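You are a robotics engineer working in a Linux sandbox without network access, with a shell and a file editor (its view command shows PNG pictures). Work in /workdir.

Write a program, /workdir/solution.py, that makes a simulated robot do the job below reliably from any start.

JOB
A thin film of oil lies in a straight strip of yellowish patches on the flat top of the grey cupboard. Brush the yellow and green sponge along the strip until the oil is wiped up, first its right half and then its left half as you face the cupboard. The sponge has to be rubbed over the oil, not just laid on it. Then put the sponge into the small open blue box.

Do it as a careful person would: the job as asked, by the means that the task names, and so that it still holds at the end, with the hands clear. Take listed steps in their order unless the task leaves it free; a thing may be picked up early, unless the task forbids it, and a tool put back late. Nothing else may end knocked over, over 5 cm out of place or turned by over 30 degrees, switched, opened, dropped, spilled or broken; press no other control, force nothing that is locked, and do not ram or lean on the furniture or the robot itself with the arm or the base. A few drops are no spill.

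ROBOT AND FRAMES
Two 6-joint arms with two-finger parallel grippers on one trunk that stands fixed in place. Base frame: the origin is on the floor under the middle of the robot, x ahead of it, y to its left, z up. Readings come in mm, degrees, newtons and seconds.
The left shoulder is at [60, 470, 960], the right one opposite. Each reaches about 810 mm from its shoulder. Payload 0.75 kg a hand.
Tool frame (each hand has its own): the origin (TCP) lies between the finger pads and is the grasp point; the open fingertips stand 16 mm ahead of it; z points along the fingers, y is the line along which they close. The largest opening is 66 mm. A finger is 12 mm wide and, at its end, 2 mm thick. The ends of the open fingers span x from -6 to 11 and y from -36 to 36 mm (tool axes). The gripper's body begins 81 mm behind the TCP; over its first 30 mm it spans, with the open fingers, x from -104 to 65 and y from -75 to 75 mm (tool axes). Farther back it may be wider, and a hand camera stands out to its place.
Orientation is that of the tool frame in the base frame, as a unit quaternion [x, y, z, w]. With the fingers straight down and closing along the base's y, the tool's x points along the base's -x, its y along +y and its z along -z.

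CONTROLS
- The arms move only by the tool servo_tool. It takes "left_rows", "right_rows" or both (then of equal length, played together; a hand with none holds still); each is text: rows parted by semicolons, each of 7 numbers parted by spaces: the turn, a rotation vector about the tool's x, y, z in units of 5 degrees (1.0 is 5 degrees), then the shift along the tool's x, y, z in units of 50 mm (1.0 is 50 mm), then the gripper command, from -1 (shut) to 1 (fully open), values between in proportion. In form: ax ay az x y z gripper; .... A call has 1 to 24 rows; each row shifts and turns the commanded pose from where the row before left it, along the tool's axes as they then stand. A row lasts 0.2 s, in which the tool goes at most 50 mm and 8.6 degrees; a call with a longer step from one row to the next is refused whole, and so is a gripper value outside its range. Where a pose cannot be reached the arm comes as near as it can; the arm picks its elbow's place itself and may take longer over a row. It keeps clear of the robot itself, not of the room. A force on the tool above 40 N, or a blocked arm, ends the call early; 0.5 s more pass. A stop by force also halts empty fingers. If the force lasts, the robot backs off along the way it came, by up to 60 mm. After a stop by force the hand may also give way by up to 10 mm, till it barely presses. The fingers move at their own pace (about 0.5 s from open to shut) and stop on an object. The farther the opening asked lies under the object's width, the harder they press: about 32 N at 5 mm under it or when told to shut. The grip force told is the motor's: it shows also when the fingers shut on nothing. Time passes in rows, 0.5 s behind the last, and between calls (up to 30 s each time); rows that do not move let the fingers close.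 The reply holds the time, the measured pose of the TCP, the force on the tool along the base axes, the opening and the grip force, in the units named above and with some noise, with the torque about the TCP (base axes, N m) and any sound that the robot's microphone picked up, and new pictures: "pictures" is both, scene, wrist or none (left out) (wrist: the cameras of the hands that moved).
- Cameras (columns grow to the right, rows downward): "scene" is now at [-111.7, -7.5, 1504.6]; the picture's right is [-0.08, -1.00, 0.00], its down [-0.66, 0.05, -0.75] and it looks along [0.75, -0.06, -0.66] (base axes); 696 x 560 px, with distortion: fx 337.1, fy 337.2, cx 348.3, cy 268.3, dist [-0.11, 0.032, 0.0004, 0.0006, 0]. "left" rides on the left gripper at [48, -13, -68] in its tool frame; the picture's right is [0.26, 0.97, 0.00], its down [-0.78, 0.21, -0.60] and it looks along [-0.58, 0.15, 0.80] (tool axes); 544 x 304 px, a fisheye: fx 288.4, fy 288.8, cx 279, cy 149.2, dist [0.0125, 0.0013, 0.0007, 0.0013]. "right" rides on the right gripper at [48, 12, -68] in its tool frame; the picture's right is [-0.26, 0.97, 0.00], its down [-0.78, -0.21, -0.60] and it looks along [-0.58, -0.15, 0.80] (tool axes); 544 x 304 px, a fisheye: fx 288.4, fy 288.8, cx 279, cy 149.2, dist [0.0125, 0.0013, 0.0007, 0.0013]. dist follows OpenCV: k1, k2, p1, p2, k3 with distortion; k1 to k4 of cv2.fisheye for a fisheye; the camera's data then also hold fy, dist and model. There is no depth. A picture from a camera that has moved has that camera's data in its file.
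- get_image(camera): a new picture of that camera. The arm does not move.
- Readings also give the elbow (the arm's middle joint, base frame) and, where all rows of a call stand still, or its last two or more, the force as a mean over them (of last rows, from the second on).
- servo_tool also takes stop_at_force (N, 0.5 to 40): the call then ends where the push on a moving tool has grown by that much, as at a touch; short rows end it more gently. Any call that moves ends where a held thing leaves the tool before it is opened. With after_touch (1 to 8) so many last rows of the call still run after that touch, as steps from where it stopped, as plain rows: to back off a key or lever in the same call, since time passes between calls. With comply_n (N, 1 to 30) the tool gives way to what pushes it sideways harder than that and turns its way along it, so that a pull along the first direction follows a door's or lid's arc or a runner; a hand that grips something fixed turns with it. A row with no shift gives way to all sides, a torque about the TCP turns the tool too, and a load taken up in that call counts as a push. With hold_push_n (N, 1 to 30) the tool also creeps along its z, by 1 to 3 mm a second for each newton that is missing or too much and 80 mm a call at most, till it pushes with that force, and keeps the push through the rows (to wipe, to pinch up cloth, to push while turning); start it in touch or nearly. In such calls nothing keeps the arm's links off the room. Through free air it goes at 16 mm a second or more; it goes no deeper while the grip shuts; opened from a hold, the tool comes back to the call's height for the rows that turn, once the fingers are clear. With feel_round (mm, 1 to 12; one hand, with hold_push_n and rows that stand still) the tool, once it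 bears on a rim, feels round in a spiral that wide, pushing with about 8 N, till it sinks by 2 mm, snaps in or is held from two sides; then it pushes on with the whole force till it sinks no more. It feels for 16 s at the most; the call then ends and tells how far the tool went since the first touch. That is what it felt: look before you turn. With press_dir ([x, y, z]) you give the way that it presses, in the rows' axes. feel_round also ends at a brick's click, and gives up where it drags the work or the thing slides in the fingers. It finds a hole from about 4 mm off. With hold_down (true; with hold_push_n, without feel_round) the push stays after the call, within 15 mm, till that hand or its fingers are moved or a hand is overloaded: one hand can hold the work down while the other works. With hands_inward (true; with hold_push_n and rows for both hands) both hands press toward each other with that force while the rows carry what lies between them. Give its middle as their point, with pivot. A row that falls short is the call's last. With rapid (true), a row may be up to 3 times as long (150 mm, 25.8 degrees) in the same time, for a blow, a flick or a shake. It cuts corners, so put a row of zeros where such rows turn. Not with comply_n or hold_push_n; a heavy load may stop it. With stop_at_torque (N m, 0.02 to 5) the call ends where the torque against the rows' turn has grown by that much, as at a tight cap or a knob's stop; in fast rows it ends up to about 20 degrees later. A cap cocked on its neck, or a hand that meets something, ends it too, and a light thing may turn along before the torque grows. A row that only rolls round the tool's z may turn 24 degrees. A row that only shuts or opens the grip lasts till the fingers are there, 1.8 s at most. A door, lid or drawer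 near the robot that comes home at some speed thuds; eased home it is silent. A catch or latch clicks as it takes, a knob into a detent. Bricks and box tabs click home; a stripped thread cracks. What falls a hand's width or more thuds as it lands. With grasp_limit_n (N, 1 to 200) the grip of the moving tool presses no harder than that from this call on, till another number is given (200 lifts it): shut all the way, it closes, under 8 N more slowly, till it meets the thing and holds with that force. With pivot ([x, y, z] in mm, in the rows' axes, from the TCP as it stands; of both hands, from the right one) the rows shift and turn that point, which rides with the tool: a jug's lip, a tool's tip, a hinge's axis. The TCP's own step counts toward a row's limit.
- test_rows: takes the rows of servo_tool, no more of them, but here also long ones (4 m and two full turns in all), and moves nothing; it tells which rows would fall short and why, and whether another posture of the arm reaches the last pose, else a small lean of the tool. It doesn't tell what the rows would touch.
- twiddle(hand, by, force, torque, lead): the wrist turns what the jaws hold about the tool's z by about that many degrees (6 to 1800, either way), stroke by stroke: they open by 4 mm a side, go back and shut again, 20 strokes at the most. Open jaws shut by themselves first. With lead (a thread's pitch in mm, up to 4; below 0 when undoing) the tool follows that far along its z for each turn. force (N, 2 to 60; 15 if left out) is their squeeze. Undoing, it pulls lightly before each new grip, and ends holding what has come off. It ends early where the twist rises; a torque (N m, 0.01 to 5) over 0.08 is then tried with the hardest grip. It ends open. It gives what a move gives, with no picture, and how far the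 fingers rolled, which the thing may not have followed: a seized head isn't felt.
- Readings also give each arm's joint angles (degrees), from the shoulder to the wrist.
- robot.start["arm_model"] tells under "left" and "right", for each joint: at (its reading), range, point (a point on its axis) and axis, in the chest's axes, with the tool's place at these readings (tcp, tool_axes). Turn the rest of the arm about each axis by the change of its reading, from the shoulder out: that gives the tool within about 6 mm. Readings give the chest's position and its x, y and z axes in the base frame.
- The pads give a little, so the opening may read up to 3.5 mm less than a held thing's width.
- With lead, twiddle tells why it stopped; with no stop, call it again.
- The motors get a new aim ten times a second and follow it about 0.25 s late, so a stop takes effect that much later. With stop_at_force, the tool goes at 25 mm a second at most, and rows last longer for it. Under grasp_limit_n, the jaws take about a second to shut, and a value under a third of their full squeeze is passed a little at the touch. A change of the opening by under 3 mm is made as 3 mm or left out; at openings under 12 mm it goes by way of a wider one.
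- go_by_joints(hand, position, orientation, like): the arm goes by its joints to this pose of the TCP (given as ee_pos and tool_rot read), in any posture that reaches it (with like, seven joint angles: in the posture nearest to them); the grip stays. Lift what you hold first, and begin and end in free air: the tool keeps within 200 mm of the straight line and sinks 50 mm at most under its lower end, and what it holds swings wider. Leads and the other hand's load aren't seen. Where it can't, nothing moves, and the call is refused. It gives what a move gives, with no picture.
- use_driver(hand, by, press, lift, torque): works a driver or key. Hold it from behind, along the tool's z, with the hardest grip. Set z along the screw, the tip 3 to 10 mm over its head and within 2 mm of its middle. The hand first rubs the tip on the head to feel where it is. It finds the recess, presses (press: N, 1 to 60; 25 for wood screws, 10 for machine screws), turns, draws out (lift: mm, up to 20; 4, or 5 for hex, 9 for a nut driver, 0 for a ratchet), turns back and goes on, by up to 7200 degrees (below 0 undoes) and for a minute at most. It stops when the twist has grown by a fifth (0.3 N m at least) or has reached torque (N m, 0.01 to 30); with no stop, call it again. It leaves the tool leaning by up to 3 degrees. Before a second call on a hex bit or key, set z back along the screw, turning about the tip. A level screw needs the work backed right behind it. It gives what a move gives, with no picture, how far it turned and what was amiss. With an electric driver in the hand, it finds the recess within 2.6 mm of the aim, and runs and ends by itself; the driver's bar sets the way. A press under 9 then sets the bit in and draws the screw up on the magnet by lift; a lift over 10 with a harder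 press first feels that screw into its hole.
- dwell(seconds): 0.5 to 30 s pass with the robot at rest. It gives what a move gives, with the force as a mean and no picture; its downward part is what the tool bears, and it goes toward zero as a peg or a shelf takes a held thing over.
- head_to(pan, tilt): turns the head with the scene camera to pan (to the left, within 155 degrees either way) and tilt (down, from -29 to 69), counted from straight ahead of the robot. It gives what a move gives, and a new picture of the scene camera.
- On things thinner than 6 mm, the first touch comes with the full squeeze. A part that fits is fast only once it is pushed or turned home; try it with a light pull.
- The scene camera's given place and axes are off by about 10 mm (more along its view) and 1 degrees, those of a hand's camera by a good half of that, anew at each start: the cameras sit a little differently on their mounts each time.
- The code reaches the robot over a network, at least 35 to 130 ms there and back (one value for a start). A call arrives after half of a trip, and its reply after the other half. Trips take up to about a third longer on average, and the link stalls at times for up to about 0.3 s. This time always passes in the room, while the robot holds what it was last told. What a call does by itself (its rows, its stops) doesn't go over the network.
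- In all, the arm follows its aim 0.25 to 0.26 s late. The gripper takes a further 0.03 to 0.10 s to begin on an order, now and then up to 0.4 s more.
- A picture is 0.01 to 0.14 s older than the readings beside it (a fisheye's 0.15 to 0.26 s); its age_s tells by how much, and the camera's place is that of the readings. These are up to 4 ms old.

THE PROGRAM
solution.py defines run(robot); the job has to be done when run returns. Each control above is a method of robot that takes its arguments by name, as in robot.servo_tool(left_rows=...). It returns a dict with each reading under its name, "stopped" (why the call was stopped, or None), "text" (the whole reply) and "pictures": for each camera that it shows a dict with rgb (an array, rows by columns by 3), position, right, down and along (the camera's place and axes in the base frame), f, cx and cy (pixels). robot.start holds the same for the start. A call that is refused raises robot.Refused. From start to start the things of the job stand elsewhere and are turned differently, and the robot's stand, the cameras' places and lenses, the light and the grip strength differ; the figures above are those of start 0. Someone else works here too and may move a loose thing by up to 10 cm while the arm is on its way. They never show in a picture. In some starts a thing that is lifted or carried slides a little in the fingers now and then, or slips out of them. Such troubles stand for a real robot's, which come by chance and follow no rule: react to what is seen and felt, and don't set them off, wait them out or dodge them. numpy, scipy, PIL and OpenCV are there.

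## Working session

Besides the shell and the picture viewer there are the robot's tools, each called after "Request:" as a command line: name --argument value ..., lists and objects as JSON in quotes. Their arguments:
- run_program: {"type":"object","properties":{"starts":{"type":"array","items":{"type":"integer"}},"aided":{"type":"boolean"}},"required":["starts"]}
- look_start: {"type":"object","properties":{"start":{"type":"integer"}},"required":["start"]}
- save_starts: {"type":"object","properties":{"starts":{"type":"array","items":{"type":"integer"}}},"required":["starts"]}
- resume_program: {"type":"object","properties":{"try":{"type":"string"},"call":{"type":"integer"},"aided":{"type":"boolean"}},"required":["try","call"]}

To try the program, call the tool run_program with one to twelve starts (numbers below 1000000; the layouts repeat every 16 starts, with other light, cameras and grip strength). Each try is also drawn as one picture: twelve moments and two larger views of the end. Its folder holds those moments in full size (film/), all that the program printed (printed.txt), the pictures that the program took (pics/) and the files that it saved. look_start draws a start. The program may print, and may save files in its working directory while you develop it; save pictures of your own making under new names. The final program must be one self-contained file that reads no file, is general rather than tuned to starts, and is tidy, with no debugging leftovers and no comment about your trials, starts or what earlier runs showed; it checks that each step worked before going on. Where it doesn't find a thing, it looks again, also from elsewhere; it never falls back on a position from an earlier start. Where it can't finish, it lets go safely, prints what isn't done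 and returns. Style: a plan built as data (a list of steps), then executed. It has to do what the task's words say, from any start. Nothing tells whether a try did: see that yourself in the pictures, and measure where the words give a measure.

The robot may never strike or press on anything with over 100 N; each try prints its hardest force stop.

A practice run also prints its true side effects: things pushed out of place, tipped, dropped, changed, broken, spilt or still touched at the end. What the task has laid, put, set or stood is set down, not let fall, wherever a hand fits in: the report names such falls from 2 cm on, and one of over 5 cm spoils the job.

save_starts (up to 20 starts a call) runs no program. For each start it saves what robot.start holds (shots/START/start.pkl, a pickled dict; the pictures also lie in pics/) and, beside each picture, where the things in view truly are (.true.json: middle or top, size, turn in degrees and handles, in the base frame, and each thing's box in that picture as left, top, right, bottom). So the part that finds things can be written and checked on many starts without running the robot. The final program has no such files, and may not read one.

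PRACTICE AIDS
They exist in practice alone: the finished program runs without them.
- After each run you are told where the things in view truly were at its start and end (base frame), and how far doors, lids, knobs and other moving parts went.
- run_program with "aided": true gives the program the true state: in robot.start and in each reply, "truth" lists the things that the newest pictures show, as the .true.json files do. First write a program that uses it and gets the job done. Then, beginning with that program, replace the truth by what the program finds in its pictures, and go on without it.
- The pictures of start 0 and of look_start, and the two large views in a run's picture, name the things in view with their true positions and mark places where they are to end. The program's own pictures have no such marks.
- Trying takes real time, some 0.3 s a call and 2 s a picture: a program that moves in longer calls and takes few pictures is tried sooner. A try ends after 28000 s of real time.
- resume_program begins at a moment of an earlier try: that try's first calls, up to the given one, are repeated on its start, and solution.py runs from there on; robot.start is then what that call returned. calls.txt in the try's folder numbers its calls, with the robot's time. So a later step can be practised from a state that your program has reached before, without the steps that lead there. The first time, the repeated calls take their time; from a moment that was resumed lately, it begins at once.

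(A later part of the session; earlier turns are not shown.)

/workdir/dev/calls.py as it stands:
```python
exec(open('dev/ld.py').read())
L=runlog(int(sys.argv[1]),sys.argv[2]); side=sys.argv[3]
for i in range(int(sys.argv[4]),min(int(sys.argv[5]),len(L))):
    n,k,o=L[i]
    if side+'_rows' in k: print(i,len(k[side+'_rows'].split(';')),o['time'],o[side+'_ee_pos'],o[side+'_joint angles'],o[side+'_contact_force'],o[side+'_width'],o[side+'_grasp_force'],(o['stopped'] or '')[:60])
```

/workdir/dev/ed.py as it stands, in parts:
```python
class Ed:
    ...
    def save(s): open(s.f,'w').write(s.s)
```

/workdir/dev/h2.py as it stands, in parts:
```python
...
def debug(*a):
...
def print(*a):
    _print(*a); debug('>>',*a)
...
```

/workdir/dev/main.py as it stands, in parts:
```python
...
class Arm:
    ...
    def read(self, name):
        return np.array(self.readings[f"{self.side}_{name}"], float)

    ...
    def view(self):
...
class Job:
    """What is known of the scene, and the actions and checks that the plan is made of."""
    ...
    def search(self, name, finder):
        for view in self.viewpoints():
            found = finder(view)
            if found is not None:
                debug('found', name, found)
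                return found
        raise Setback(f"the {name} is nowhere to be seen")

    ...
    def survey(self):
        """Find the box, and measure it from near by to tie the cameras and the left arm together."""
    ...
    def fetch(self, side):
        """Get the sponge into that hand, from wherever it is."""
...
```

Request:
run_program --starts '[1008,1009,1010,1011,1012,1013,1014,1015,1016,1017,1018,1019]'

```text
start 1008: the program ran to its end; ended at 208 s after 103 calls; force stops 0; side effects: none; picture: runs/025_start1008/film.png
truly, at the start (base frame, mm): sponge middle [417.0, -277.0, 916.0]; sample box middle [483.0, 262.0, 940.0], turned -15.0 degrees
truly, at the end (base frame, mm): sponge middle [480.0, 258.0, 936.0]; sample box middle [485.0, 266.0, 940.0], turned -15.0 degrees
Done: the oil is wiped up and the sponge is in the box.

start 1009: the program ran to its end; ended at 197 s after 101 calls; force stops 0; side effects: none; picture: runs/025_start1009/film.png
truly, at the start (base frame, mm): sponge middle [470.0, -263.0, 916.0]; sample box middle [471.0, 248.0, 940.0], turned -143.0 degrees
truly, at the end (base frame, mm): sponge middle [473.0, 253.0, 936.0]; sample box middle [472.0, 248.0, 940.0], turned -143.0 degrees
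Done: the oil is wiped up and the sponge is in the box.

start 1010: the program ran to its end; ended at 193 s after 100 calls; force stops 0; side effects: none; picture: runs/025_start1010/film.png
truly, at the start (base frame, mm): sponge middle [396.0, -178.0, 916.0]; sample box middle [406.0, 317.0, 940.0], turned -85.0 degrees
truly, at the end (base frame, mm): sponge middle [413.0, 320.0, 936.0]; sample box middle [409.0, 316.0, 940.0], turned -85.0 degrees
Done: the oil is wiped up and the sponge is in the box.

start 1011: the program ran to its end; ended at 204 s after 102 calls; force stops 0; side effects: none; picture: runs/025_start1011/film.png
truly, at the start (base frame, mm): sponge middle [411.0, -145.0, 916.0]; sample box middle [442.0, 306.0, 940.0], turned -118.0 degrees
truly, at the end (base frame, mm): sponge middle [454.0, 303.0, 936.0]; sample box middle [443.0, 305.0, 940.0], turned -118.0 degrees
Done: the oil is wiped up and the sponge is in the box.

start 1012: the program ran to its end; ended at 209 s after 101 calls; force stops 0; side effects: none; picture: runs/025_start1012/film.png
truly, at the start (base frame, mm): sponge middle [408.0, -291.0, 916.0]; sample box middle [428.0, 302.0, 940.0], turned 79.0 degrees
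truly, at the end (base frame, mm): sponge middle [441.0, 302.0, 936.0]; sample box middle [431.0, 300.0, 940.0], turned 79.0 degrees
Done: the oil is wiped up and the sponge is in the box.

start 1013: the program ran to its end; ended at 146 s after 97 calls; force stops 0; side effects: sponge is still touched; sponge was laid on the spill, not wiped over it; picture: runs/025_start1013/film.png
truly, at the start (base frame, mm): sponge middle [370.0, -142.0, 916.0]; sample box middle [470.0, 331.0, 940.0], turned -88.0 degrees
truly, at the end (base frame, mm): sponge middle [288.0, -468.0, 1150.0]; sample box middle [470.0, 331.0, 940.0], turned -88.0 degrees
Setback in 'pick up the sponge': the sponge is no longer where it was
Setback in 'pick up the sponge': the sponge is nowhere to be seen
Setback in 'pick up the sponge': the sponge is nowhere to be seen
Setback in 'pick up the sponge': the sponge is nowhere to be seen
Not done: pick up the sponge; find the oil; wipe the right half of the strip; pass the sponge to the left hand; wipe the left half of the strip; put the sponge into the box and take the hands away

start 1014: the program ran to its end; ended at 195 s after 99 calls; force stops 0; side effects: none; picture: runs/025_start1014/film.png
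truly, at the start (base frame, mm): sponge middle [509.0, -274.0, 916.0]; sample box middle [496.0, 347.0, 940.0], turned -99.0 degrees
truly, at the end (base frame, mm): sponge middle [503.0, 347.0, 936.0]; sample box middle [499.0, 346.0, 940.0], turned -99.0 degrees
Done: the oil is wiped up and the sponge is in the box.

start 1015: the program ran to its end; ended at 209 s after 101 calls; force stops 0; side effects: none; picture: runs/025_start1015/film.png
truly, at the start (base frame, mm): sponge middle [495.0, -297.0, 916.0]; sample box middle [580.0, 324.0, 940.0], turned 136.0 degrees
truly, at the end (base frame, mm): sponge middle [576.0, 325.0, 936.0]; sample box middle [582.0, 325.0, 940.0], turned 136.0 degrees
Done: the oil is wiped up and the sponge is in the box.

start 1016: the program ran to its end; ended at 221 s after 105 calls; force stops 0; side effects: none; picture: runs/025_start1016/film.png
truly, at the start (base frame, mm): sponge middle [396.0, -167.0, 916.0]; sample box middle [583.0, 242.0, 940.0], turned 118.0 degrees
truly, at the end (base frame, mm): sponge middle [587.0, 246.0, 936.0]; sample box middle [585.0, 243.0, 940.0], turned 118.0 degrees
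Done: the oil is wiped up and the sponge is in the box.

start 1017: the program ran to its end; ended at 199 s after 102 calls; force stops 0; side effects: none; picture: runs/025_start1017/film.png
truly, at the start (base frame, mm): sponge middle [422.0, -240.0, 916.0]; sample box middle [408.0, 276.0, 940.0], turned -97.0 degrees
truly, at the end (base frame, mm): sponge middle [410.0, 277.0, 936.0]; sample box middle [408.0, 276.0, 940.0], turned -97.0 degrees
Done: the oil is wiped up and the sponge is in the box.

start 1018: the program ran to its end; ended at 200 s after 100 calls; force stops 0; side effects: none; picture: runs/025_start1018/film.png
truly, at the start (base frame, mm): sponge middle [535.0, -201.0, 916.0]; sample box middle [619.0, 274.0, 940.0], turned -137.0 degrees
truly, at the end (base frame, mm): sponge middle [622.0, 271.0, 936.0]; sample box middle [621.0, 272.0, 940.0], turned -137.0 degrees
Done: the oil is wiped up and the sponge is in the box.

start 1019: the program ran to its end; ended at 213 s after 104 calls; force stops 0; side effects: none; picture: runs/025_start1019/film.png
truly, at the start (base frame, mm): sponge middle [523.0, -118.0, 916.0]; sample box middle [641.0, 233.0, 940.0], turned 91.0 degrees
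truly, at the end (base frame, mm): sponge middle [639.0, 226.0, 936.0]; sample box middle [641.0, 233.0, 940.0], turned 91.0 degrees
Done: the oil is wiped up and the sponge is in the box.
```

```bash
cd /workdir; d=runs/025_start1013; ls $d/pics | grep png | head -30 | tr '\n' ' '; sed -n 18,42p $d/calls.txt | tr '\n' ';'; cat $d/pics/$(ls $d/pics | grep right.json | sed -n 3p); python3 - <<'E'
import glob,numpy as np,cv2
from PIL import Image
fs=sorted(glob.glob('/workdir/runs/025_start1013/pics/*right.png'))[1:13]
ims=[]
for f in fs:
    im=np.array(Image.open(f).convert('RGB')); im=(255*(im/255)**.8).astype(np.uint8); cv2.putText(im,f[-13:],(5,20),0,.7,(0,255,255),2); ims.append(im)
Image.fromarray(np.vstack([np.hstack(ims[i:i+3]) for i in range(0,9,3)])).save('/workdir/dev/a.png')
E
```

```text
000_left.png 000_right.png 000_scene.png 001_scene.png 002_right.png 003_left.png 006_scene.png 008_left.png 009_scene.png 011_left.png 012_scene.png 014_scene.png 015_scene.png 016_scene.png 017_scene.png 023_right.png 024_scene.png 026_right.png 028_right.png 031_right.png 033_right.png 035_right.png 038_right.png 045_scene.png 046_scene.png 047_scene.png 048_scene.png 049_scene.png 050_scene.png 051_scene.png 18 26.0 s servo_tool;19 27.2 s servo_tool;20 27.2 s get_image;21 27.5 s get_image;22 29.1 s servo_tool;23 29.2 s get_image;24 30.9 s servo_tool;25 31.0 s get_image;26 32.7 s servo_tool;27 32.8 s get_image;28 34.8 s servo_tool;29 34.9 s get_image;30 37.4 s servo_tool;31 37.5 s get_image;32 39.2 s servo_tool;33 39.3 s get_image;34 41.1 s servo_tool;35 44.1 s servo_tool;36 49.6 s servo_tool;37 54.8 s servo_tool;38 54.8 s get_image;39 55.0 s get_image;40 56.3 s head_to;41 56.4 s get_image;42 58.0 s head_to;{"position": [370.8, -159.3, 1085.9], "right": [0.4804, -0.8656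, -0.1414], "down": [-0.8699, -0.4908, 0.0488], "along": [-0.1116, 0.0995, -0.9887], "f": 288.4, "cx": 279.0, "cy": 149.2, "fy": 288.8, "dist": [0.0125, 0.0013, 0.0007, 0.0013], "model": "fisheye", "age_s": 0.174}
```

View /workdir/dev/a.png

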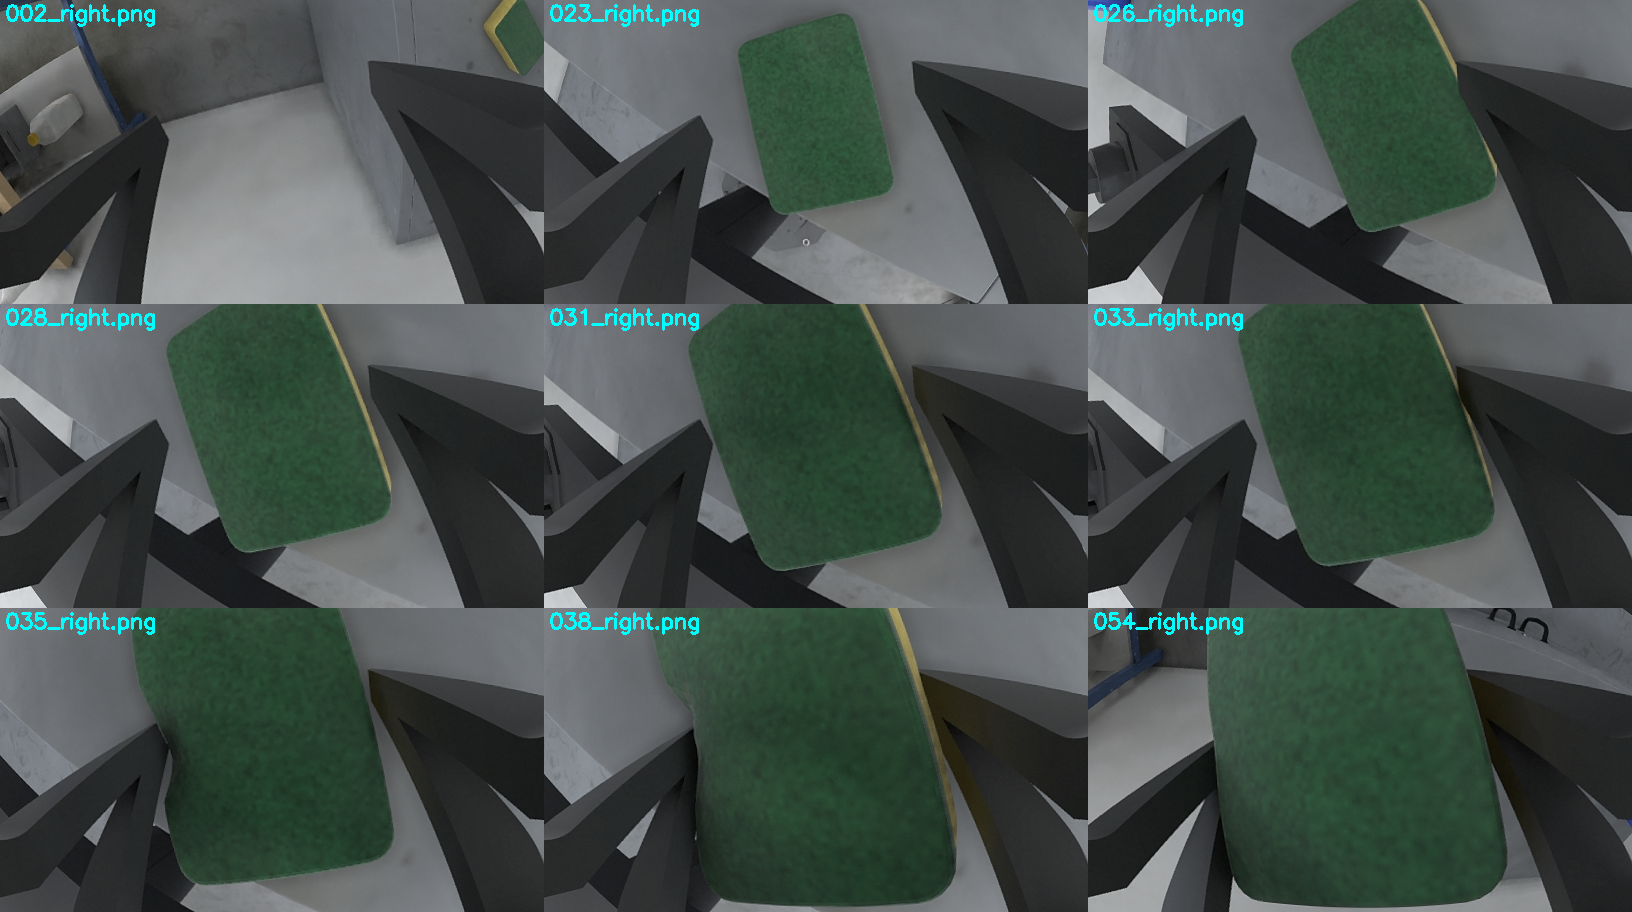

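```bash
cd /workdir; cp solution.py dev/final_v1.py; cat dev/main.py dev/h2.py > solution.py; cat >> solution.py <<'E'
def exp(r):
    J=Job(r); J.survey()
    try: J.fetch('right'); J.arms['right'].view()
    except Setback as s: print(s)
E
cat > dev/t28.py <<'E'
import glob,re,sys
for d in sorted(sum((glob.glob('runs/%03d_start*'%int(n)) for n in sys.argv[1:]),[]),key=lambda d:(int(d.split('start')[1])%16,d)):
    T=[l for l in open(d+'/debug.txt').read().split('== find the oil')[0].split('== wipe')[0].split('\n') if 'close sponge' in l][3:]; o=[]
    for l in T:
        tip=[float(x) for x in re.search(r'tip \[(.*?)\]',l)[1].split()]; sl=[float(x) for x in re.search(r'slant \[(.*?)\]',l)[1].split()]
        o.append('y%5.1f z%5.1f m%s r%4.0f'%(tip[1],tip[2],re.search(r'mis (\S+)',l)[1],sl[0]))
    print('%2d %-14s'%(int(d.split('start')[1])%16,d[5:]),' | '.join(o))
E
```

```text
(no output)
```

Request:
run_program --starts '[1013,213]' --aided true

```text
start 1013: the program ran to its end; ended at 47 s after 38 calls; force stops 0; side effects: sponge is still touched; sponge was laid on the spill, not wiped over it; picture: runs/026_start1013/film.png
truly, at the start (base frame, mm): sponge middle [370.0, -142.0, 916.0]; sample box middle [470.0, 331.0, 940.0], turned -88.0 degrees
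truly, at the end (base frame, mm): sponge middle [367.0, -140.0, 951.0]; sample box middle [470.0, 331.0, 940.0], turned -88.0 degrees

start 213: the program ran to its end; ended at 50 s after 38 calls; force stops 0; side effects: sponge is still touched; sponge was laid on the spill, not wiped over it; picture: runs/026_start213/film.png
truly, at the start (base frame, mm): sponge middle [370.0, -142.0, 916.0]; sample box middle [470.0, 331.0, 940.0], turned -88.0 degrees
truly, at the end (base frame, mm): sponge middle [367.0, -139.0, 954.0]; sample box middle [470.0, 331.0, 940.0], turned -88.0 degrees
```

```bash
cd /workdir; grep -v "cands\|shows" runs/026_start1013/debug.txt | cut -c1-170; python3 dev/calls.py 26 1013 right 16 40; python3 dev/t28.py 14 17 22 24 26
```

```text
[2] seat right [ 40.7  14.2 -60.8] 0.96
[3] seat left [ 49.1 -14.1 -71.1] 1.00
[5] found box box40 [493.3 329.  940. ] hd 1.7 mis 0.24 ERR [23.3 -2.   0. ]
[7] close box40 [464.8 325.5 939.4] hd 3.8 mis 0.46 ERR [-5.2 -5.5 -0.6] tip [-95.9  10.4 138.7] slant [-3.2  2.2  2.2]
[8] skew left [ 3.8 -0.7 -2.2] box40 [470.1 330.9 942.2] hd 1.7 mis 0.46 ERR [ 0.1 -0.1  2.2] gap 28.67
[8] aligned [-2.3  4.2 -1.8 -0.6 -0.4 -0.3] 902.21
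[10] close box40 [470.3 330.9 942.9] hd 1.9 mis 0.43 ERR [ 0.3 -0.1  2.9] tip [-101.6   12.2  113.2] slant [0.2 0.  0.3]
[11] skew left [ 3.6 -0.8 -2.4] box40 [470.3 329.9 943. ] hd 1.7 mis 0.43 ERR [ 0.3 -1.1  3. ] gap 0.74
[11] aligned [-2.   3.9 -1.6 -0.5 -0.3 -0.2] 903.00
[13] found box box40 [471.  329.9 943. ] hd 2.3 mis 0.24 ERR [ 1.  -1.1  3. ]
[15] found sponge sponge15 [ 371.2 -141.5  918.5] hd 40.9 mis 0.28 ERR [1.2 0.5 2.5]
[19] close sponge15 [ 370.7 -134.6  921.6] hd 42.2 mis 0.23 ERR [0.7 7.4 5.6] tip [-1.9 -8.  70.9] slant [-1.  -1.3  1.2]
[20] skew right [ 1.2  1.2 -1.2] sponge15 [ 368.6 -134.9  921.4] hd 40.9 mis 0.23 ERR [-1.4  7.1  5.4] gap 7.54
[20] aligned [-4.2  4.3  6.3 -0.6 -0.4  0.1] 904.45
[22] close sponge15 [ 369.8 -138.   920.5] hd 40.7 mis 0.46 ERR [-0.2  4.   4.5] tip [ 0.5 -5.5 46.8] slant [-2.7  0.8 -0.2]
[24] close sponge15 [ 369.1 -136.9  920.9] hd 41.0 mis 0.37 ERR [-0.9  5.1  4.9] tip [-0.6 -6.6 27.7] slant [-2.8  0.5  0.3]
[26] close sponge15 [ 368.6 -136.6  920.7] hd 40.9 mis 0.42 ERR [-1.4  5.4  4.7] tip [ 0.6 -6.8 14.2] slant [-2.1  0.2 -0. ]
[28] close sponge15 [ 367.  -134.3  920.8] hd 39.1 mis 0.43 ERR [-2.   5.7  4.8] tip [-0.6 -1.6 12.8] slant [-2.2  0.1 -1.8]
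[30] close sponge15 [ 364.4 -130.8  921.5] hd 40.0 mis 0.34 ERR [-4.6 10.2  5.5] tip [ 1.  -0.8  6.1] slant [-0.1 -0.3  0.9]
[32] close sponge15 [ 364.1 -131.3  921. ] hd 39.7 mis 0.42 ERR [-4.9  8.7  5. ] tip [-0.8  0.5 -6.4] slant [ 0.3 -0.3 -0.4]
[34] close sponge15 [ 364.3 -131.1  921.6] hd 39.7 mis 0.47 ERR [-4.7  8.9  5.6] tip [-0.5  0.4 -6.4] slant [ 0.3 -0.2  0. ]
[35]    STOP 35 stopped in row 1 (right hand): the held thing left the tool; the commanded pose is now the 0.10 9.70
16 24 21.9 [389.8, -342.1, 1077.2] [23.2, -11.6, 0.0, 101.1, -3.8, 74.3, -80.6] [0.2, -0.4, 6.1] 66.0 0.0 
17 24 27.2 [366.9, -157.7, 1006.0] [47.6, -3.6, 0.0, 111.4, -7.3, 38.4, -164.3] [1.5, 0.5, 6.7] 66.0 0.1 
18 3 28.4 [362.8, -150.4, 1002.3] [48.6, -3.2, 0.0, 112.0, -7.7, 36.8, -167.6] [2.0, 1.3, 6.9] 66.0 0.2 
21 4 30.2 [363.6, -148.7, 977.3] [43.2, -1.8, 0.0, 116.6, 15.6, 29.2, -173.4] [1.7, 2.2, 7.3] 66.0 0.1 
23 5 32.0 [363.1, -149.9, 958.8] [44.5, -0.2, 0.0, 118.1, 10.2, 26.4, -173.7] [1.5, 0.1, 7.0] 66.0 0.1 
25 5 33.9 [363.9, -149.6, 945.0] [44.6, 1.1, 0.0, 119.7, 10.8, 23.2, -173.4] [1.5, 1.3, 8.4] 66.0 0.0 
27 7 36.1 [358.0, -144.4, 943.5] [45.5, 1.2, 0.0, 120.0, 11.9, 22.6, -173.2] [-0.6, -1.1, 4.3] 66.0 0.1 
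29 9 38.6 [355.5, -138.6, 937.2] [52.8, 2.8, 0.0, 119.2, -24.8, 24.6, -149.0] [-6.2, -10.3, 0.4] 66.0 0.0 
31 4 40.2 [353.3, -139.7, 924.3] [51.5, 3.5, 0.0, 121.2, -20.1, 20.4, -153.7] [1.2, 3.4, 6.1] 66.0 0.1 
33 2 41.4 [353.7, -139.3, 924.8] [51.4, 3.5, 0.0, 121.2, -19.9, 20.2, -152.8] [-2.2, -3.9, -4.2] 66.0 0.0 
35 5 43.0 [354.2, -138.5, 926.4] [51.3, 3.5, 0.0, 120.9, -18.9, 20.4, -153.7] [-2.1, -0.7, -0.2] 33.6 9.7 stopped in row 1 (right hand): the held thing left the tool;
36 5 44.6 [354.6, -138.3, 926.4] [51.5, 3.5, 0.0, 121.0, -20.7, 20.1, -151.9] [1.4, 0.8, 7.3] 33.6 9.5 
37 7 46.7 [353.8, -139.8, 963.4] [51.4, -0.2, 0.0, 117.0, -14.2, 28.5, -159.1] [0.1, -0.1, -10.9] 33.2 9.2 
 0 017_start112   y -5.1 z 14.7 m0.42 r  -1 | y  0.3 z 15.8 m0.37 r  -0 | y  0.8 z  5.0 m0.34 r  -0 | y -0.0 z -6.3 m0.52 r  -1 | y  0.4 z -4.0 m0.39 r  -0
 0 022_start208   y -5.9 z 11.8 m0.67 r  -2 | y -0.2 z 15.7 m0.47 r   0 | y  0.8 z  5.8 m0.36 r  -0 | y -0.5 z -5.7 m0.53 r  -0 | y  0.4 z -4.5 m0.42 r  -0
 0 024_start208   y -5.0 z 11.5 m0.65 r  -2 | y -0.3 z 15.1 m0.30 r  -1 | y  0.8 z  6.3 m0.36 r  -0 | y -0.5 z -5.2 m0.54 r  -0 | y -0.3 z -5.8 m0.51 r  -0
 1 014_start1     y  4.1 z 13.9 m0.47 r   0 | y  0.1 z 13.8 m0.50 r  -1 | y -0.9 z  5.9 m0.49 r   0 | y  0.2 z -4.6 m0.66 r   0 | y -0.4 z -5.8 m0.87 r   0
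 1 017_start1     y  5.3 z 14.0 m0.35 r  -1 | y  0.2 z 14.1 m0.33 r  -1 | y -0.7 z  6.2 m0.34 r  -0 | y -0.2 z -6.6 m0.38 r  -0 | y  0.1 z -4.9 m0.36 r  -0
 1 017_start113   y  4.5 z 14.4 m0.28 r  -0 | y  0.4 z 14.0 m0.30 r  -0 | y -1.0 z  6.1 m0.29 r  -0 | y  0.3 z -5.0 m0.28 r  -0 | y  0.5 z -5.7 m0.30 r  -0
 1 022_start209   y  3.7 z 13.1 m0.32 r  -0 | y  0.3 z 14.3 m0.33 r  -0 | y -1.0 z  6.9 m0.35 r  -0 | y -0.5 z -5.6 m0.37 r   0 | y  0.5 z -6.6 m0.37 r  -0
 1 024_start209   y  4.2 z 13.8 m0.31 r  -0 | y  0.3 z 13.0 m0.33 r  -0 | y -1.0 z  7.2 m0.31 r   0 | y -0.5 z -5.9 m0.38 r  -0 | y -0.4 z -6.0 m0.38 r  -0
 2 014_start2     y  3.3 z 15.0 m0.44 r  -2 | y  0.6 z 14.9 m0.55 r  -2 | y -0.8 z  5.0 m0.68 r  -2 | y  0.7 z -4.2 m0.79 r  -1 | y  0.3 z -5.0 m0.89 r  -1
 2 017_start114   y  5.5 z 14.7 m0.33 r   0 | y  0.2 z 14.8 m0.32 r   0 | y -1.0 z  6.5 m0.31 r   0 | y  0.7 z -5.7 m0.37 r   0 | y  0.6 z -6.1 m0.37 r   0
 3 014_start3     y -5.4 z 14.6 m0.50 r   1 | y -0.3 z 13.8 m0.40 r   0 | y  0.9 z  4.4 m0.56 r  -0 | y -0.3 z -6.0 m0.93 r   0 | y  0.3 z -4.0 m0.73 r   0
 4 014_start4     y -4.3 z 14.6 m0.66 r   0 | y  0.0 z 13.9 m0.52 r   2 | y  0.3 z  9.1 m0.49 r   3 | y  0.5 z -5.2 m0.98 r   3 | y  0.4 z -6.0 m1.00 r   2
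 5 014_start5     y -5.5 z 14.0 m0.71 r  -4 | y -1.2 z 13.4 m0.69 r  -1 | y -0.5 z  5.2 m0.67 r  -1 | y  0.0 z -4.2 m1.03 r  -0 | y  0.2 z -6.6 m1.00 r  -1
 5 026_start1013  y -6.8 z 14.2 m0.42 r  -2 | y -1.6 z 12.8 m0.43 r  -2 | y -0.8 z  6.1 m0.34 r  -0 | y  0.5 z -6.4 m0.42 r   0 | y  0.4 z -6.4 m0.47 r   0
 5 026_start213   y -6.5 z 13.3 m0.42 r  -3 | y -1.3 z 12.1 m0.29 r  -1 | y -0.3 z  6.8 m0.32 r   0 | y  0.0 z -4.7 m0.41 r   0 | y -0.0 z -6.5 m0.45 r   0
 6 014_start6     y  3.5 z 14.1 m0.33 r  -3 | y  0.0 z 14.5 m0.36 r  -4 | y -1.0 z  6.4 m0.42 r  -3 | y -0.5 z -4.3 m0.67 r  -3 | y  0.2 z -4.5 m0.64 r  -3
 7 014_start7     y -4.7 z 14.6 m0.37 r  -0 | y -0.5 z 12.8 m0.39 r  -0 | y  0.6 z  6.5 m0.60 r  -1 | y  0.2 z -5.0 m1.08 r  -1 | y -0.1 z -5.3 m1.04 r  -0
 7 017_start7     y -5.3 z 14.1 m0.37 r  -1 | y -0.4 z 13.3 m0.39 r  -0 | y  0.9 z  5.2 m0.41 r  -0 | y  0.4 z -5.2 m0.54 r  -0 | y -0.1 z -6.0 m0.56 r   0
 8 014_start8     y -3.9 z 12.4 m0.47 r  -2 | y  0.5 z 15.4 m0.34 r   0 | y  0.9 z  5.2 m0.42 r   0 | y -0.2 z -6.2 m0.93 r   0 | y  0.2 z -7.8 m0.97 r   0
 8 022_start200   y -5.3 z 11.6 m0.49 r  -2 | y  0.3 z 15.5 m0.47 r  -0 | y  0.9 z  5.7 m0.35 r  -0 | y -0.4 z -6.6 m0.56 r   0 | y -0.4 z -5.9 m0.57 r  -0
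 8 024_start200   y -5.0 z 12.7 m0.48 r  -2 | y  0.3 z 15.7 m0.33 r  -0 | y  0.9 z  5.3 m0.30 r  -0 | y -0.5 z -6.8 m0.52 r  -0 | y -0.5 z -6.8 m0.54 r  -0
 9 014_start9     y  5.3 z 14.4 m0.46 r  -1 | y -0.1 z 15.4 m0.38 r  -2 | y -0.4 z  7.1 m0.46 r  -2 | y  0.3 z -5.4 m0.77 r  -2 | y  0.0 z -6.3 m0.83 r  -2
 9 022_start201   y  7.0 z 14.3 m0.29 r   0 | y  0.1 z 14.9 m0.30 r   1 | y  0.2 z  7.5 m0.30 r  -0 | y -0.3 z -4.8 m0.42 r  -1 | y -0.3 z -5.8 m0.39 r  -0
 9 024_start201   y  5.6 z 13.7 m0.28 r   0 | y  0.2 z 14.3 m0.31 r   0 | y -0.2 z  8.6 m0.32 r  -0 | y -0.2 z -5.5 m0.39 r  -0 | y -0.3 z -5.0 m0.39 r  -1
10 014_start10    y  5.0 z 11.2 m0.56 r  -1 | y  0.3 z 15.6 m0.36 r  -1 | y -0.9 z  6.4 m0.38 r  -1 | y  0.1 z -5.9 m0.72 r  -1 | y  0.2 z -5.9 m0.77 r  -1
10 017_start10    y  5.8 z 11.6 m0.48 r   0 | y  0.3 z 13.3 m0.30 r   0 | y -0.7 z  7.3 m0.30 r  -0 | y -0.5 z -0.5 m0.30 r  -0 | y  0.7 z-10.0 m0.41 r  -0
10 017_start106   y  3.7 z 12.0 m0.31 r  -0 | y  0.1 z 14.2 m0.27 r   0 | y -0.8 z  5.5 m0.30 r  -0 | y -0.5 z -4.6 m0.33 r  -0 | y  0.2 z -6.9 m0.34 r   0
10 022_start106   y  4.0 z 10.5 m0.30 r   0 | y  0.3 z 16.8 m0.26 r   1 | y -0.9 z  4.9 m0.31 r  -0 | y -0.3 z -4.4 m0.34 r   0 | y -0.2 z -4.5 m0.34 r   1
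10 022_start202   y  5.4 z 12.8 m0.30 r   0 | y  0.2 z 13.8 m0.30 r  -0 | y -0.9 z  6.5 m0.30 r   0 | y -0.5 z -4.6 m0.32 r  -0 | y  0.5 z -5.7 m0.34 r  -0
10 024_start202   y  5.1 z 14.3 m0.27 r  -0 | y  0.0 z 14.2 m0.29 r  -0 | y -0.9 z  5.7 m0.32 r  -0 | y -0.4 z -4.5 m0.32 r  -0 | y  0.4 z -4.2 m0.32 r  -0
11 017_start107   y -3.0 z 16.5 m0.30 r   0 | y -0.2 z 14.1 m0.32 r   1 | y  0.9 z  6.4 m0.31 r  -0 | y -0.3 z -3.7 m0.51 r  -0 | y  0.1 z -5.6 m0.45 r  -0
11 022_start203   y -4.6 z 13.7 m0.43 r   1 | y  0.3 z 13.9 m0.31 r   2 | y  0.8 z  7.5 m0.33 r   2 | y -0.3 z -4.8 m0.45 r   2 | y -0.2 z -5.8 m0.55 r   2
11 024_start203   y -5.0 z 15.1 m0.27 r   0 | y -0.1 z 12.9 m0.30 r  -0 | y  0.9 z  8.1 m0.30 r   0 | y  0.3 z -4.6 m0.41 r   0 | y -0.4 z -5.6 m0.48 r   0
12 017_start108   y -4.7 z 13.7 m0.34 r   0 | y -0.1 z 14.9 m0.30 r   0 | y  0.8 z  7.9 m0.30 r   0 | y -0.2 z -5.5 m0.49 r   0 | y  0.1 z -4.3 m0.44 r  -0
12 017_start12    y -4.9 z 12.4 m0.46 r  -2 | y -0.3 z 15.0 m0.42 r  -0 | y  0.6 z  7.9 m0.36 r   0 | y  0.4 z -6.1 m0.53 r   0 | y  0.3 z -4.5 m0.46 r   0
12 022_start204   y -5.4 z 12.2 m0.54 r  -1 | y  0.2 z 15.7 m0.30 r   0 | y  0.8 z  7.9 m0.34 r  -0 | y  0.2 z -5.3 m0.53 r   0 | y  0.1 z -4.6 m0.52 r   0
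12 024_start204   y -4.3 z 14.6 m0.38 r  -1 | y  0.0 z 15.7 m0.29 r   0 | y  0.8 z  6.6 m0.34 r   0 | y  0.4 z -4.8 m0.50 r   0 | y  0.0 z -4.8 m0.49 r   0
13 014_start13    y  4.2 z 16.0 m0.33 r  -2 | y  0.0 z 14.7 m0.37 r  -2 | y -0.9 z  7.1 m0.41 r  -2 | y  0.3 z -7.6 m0.83 r  -2 | y -0.3 z -5.7 m0.65 r  -2
13 022_start205   y  5.4 z 12.5 m0.31 r  -0 | y  0.2 z 16.0 m0.32 r  -0 | y -0.8 z  6.2 m0.30 r  -0 | y -0.3 z -4.5 m0.38 r  -0 | y -0.3 z -4.9 m0.41 r  -0
13 024_start205   y -5.8 z 14.7 m0.54 r  -2 | y -0.2 z 13.2 m0.30 r   0 | y  0.6 z  6.8 m0.35 r   0 | y -0.3 z -5.6 m0.48 r  -0 | y -0.4 z -6.8 m0.47 r  -0
14 017_start110   y  2.9 z 13.9 m0.43 r   0 | y  0.3 z 14.2 m0.44 r   0 | y -0.9 z  6.1 m0.50 r   0 | y  0.2 z -4.5 m0.57 r   0 | y  0.4 z -5.6 m0.49 r  -0
14 022_start110   y  3.7 z 13.7 m0.47 r   0 | y  0.0 z 13.4 m0.44 r   0 | y -0.9 z  6.1 m0.44 r   1 | y  0.3 z -4.9 m0.53 r   0 | y  0.5 z -6.3 m0.54 r   1
14 022_start206   y  4.7 z 13.5 m0.34 r  -0 | y  0.2 z 13.2 m0.33 r  -0 | y -0.6 z  6.9 m0.34 r  -0 | y -0.5 z -4.7 m0.38 r   0 | y  0.3 z -5.2 m0.36 r  -0
14 024_start206   y  4.5 z 13.1 m0.33 r   0 | y  0.4 z 13.4 m0.30 r   0 | y -0.8 z  6.2 m0.32 r   0 | y -0.5 z -4.3 m0.35 r   0 | y  0.2 z -5.4 m0.33 r   0
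15 014_start15    y  6.5 z 14.8 m0.50 r   4 | y  0.0 z 13.3 m0.37 r   4 | y -0.9 z  4.9 m0.53 r   3 | y  0.6 z -5.9 m0.77 r   3 | y -0.0 z -5.5 m0.65 r   4
15 017_start111   y  4.9 z 13.7 m0.32 r   0 | y  0.1 z 13.8 m0.32 r  -0 | y -0.7 z  6.0 m0.33 r   0 | y -0.1 z -3.6 m0.34 r   0 | y  0.4 z -7.3 m0.36 r   0
15 022_start207   y  5.3 z 13.1 m0.28 r  -0 | y  0.0 z 14.1 m0.30 r  -0 | y -0.7 z  6.1 m0.33 r   0 | y  0.0 z -4.5 m0.34 r   0 | y  0.0 z -5.5 m0.34 r   0
15 024_start207   y  4.7 z 14.5 m0.28 r  -0 | y  0.1 z 14.0 m0.29 r  -0 | y -1.0 z  5.5 m0.32 r   0 | y  0.4 z -5.1 m0.32 r   0 | y  0.5 z -6.2 m0.34 r   0
```

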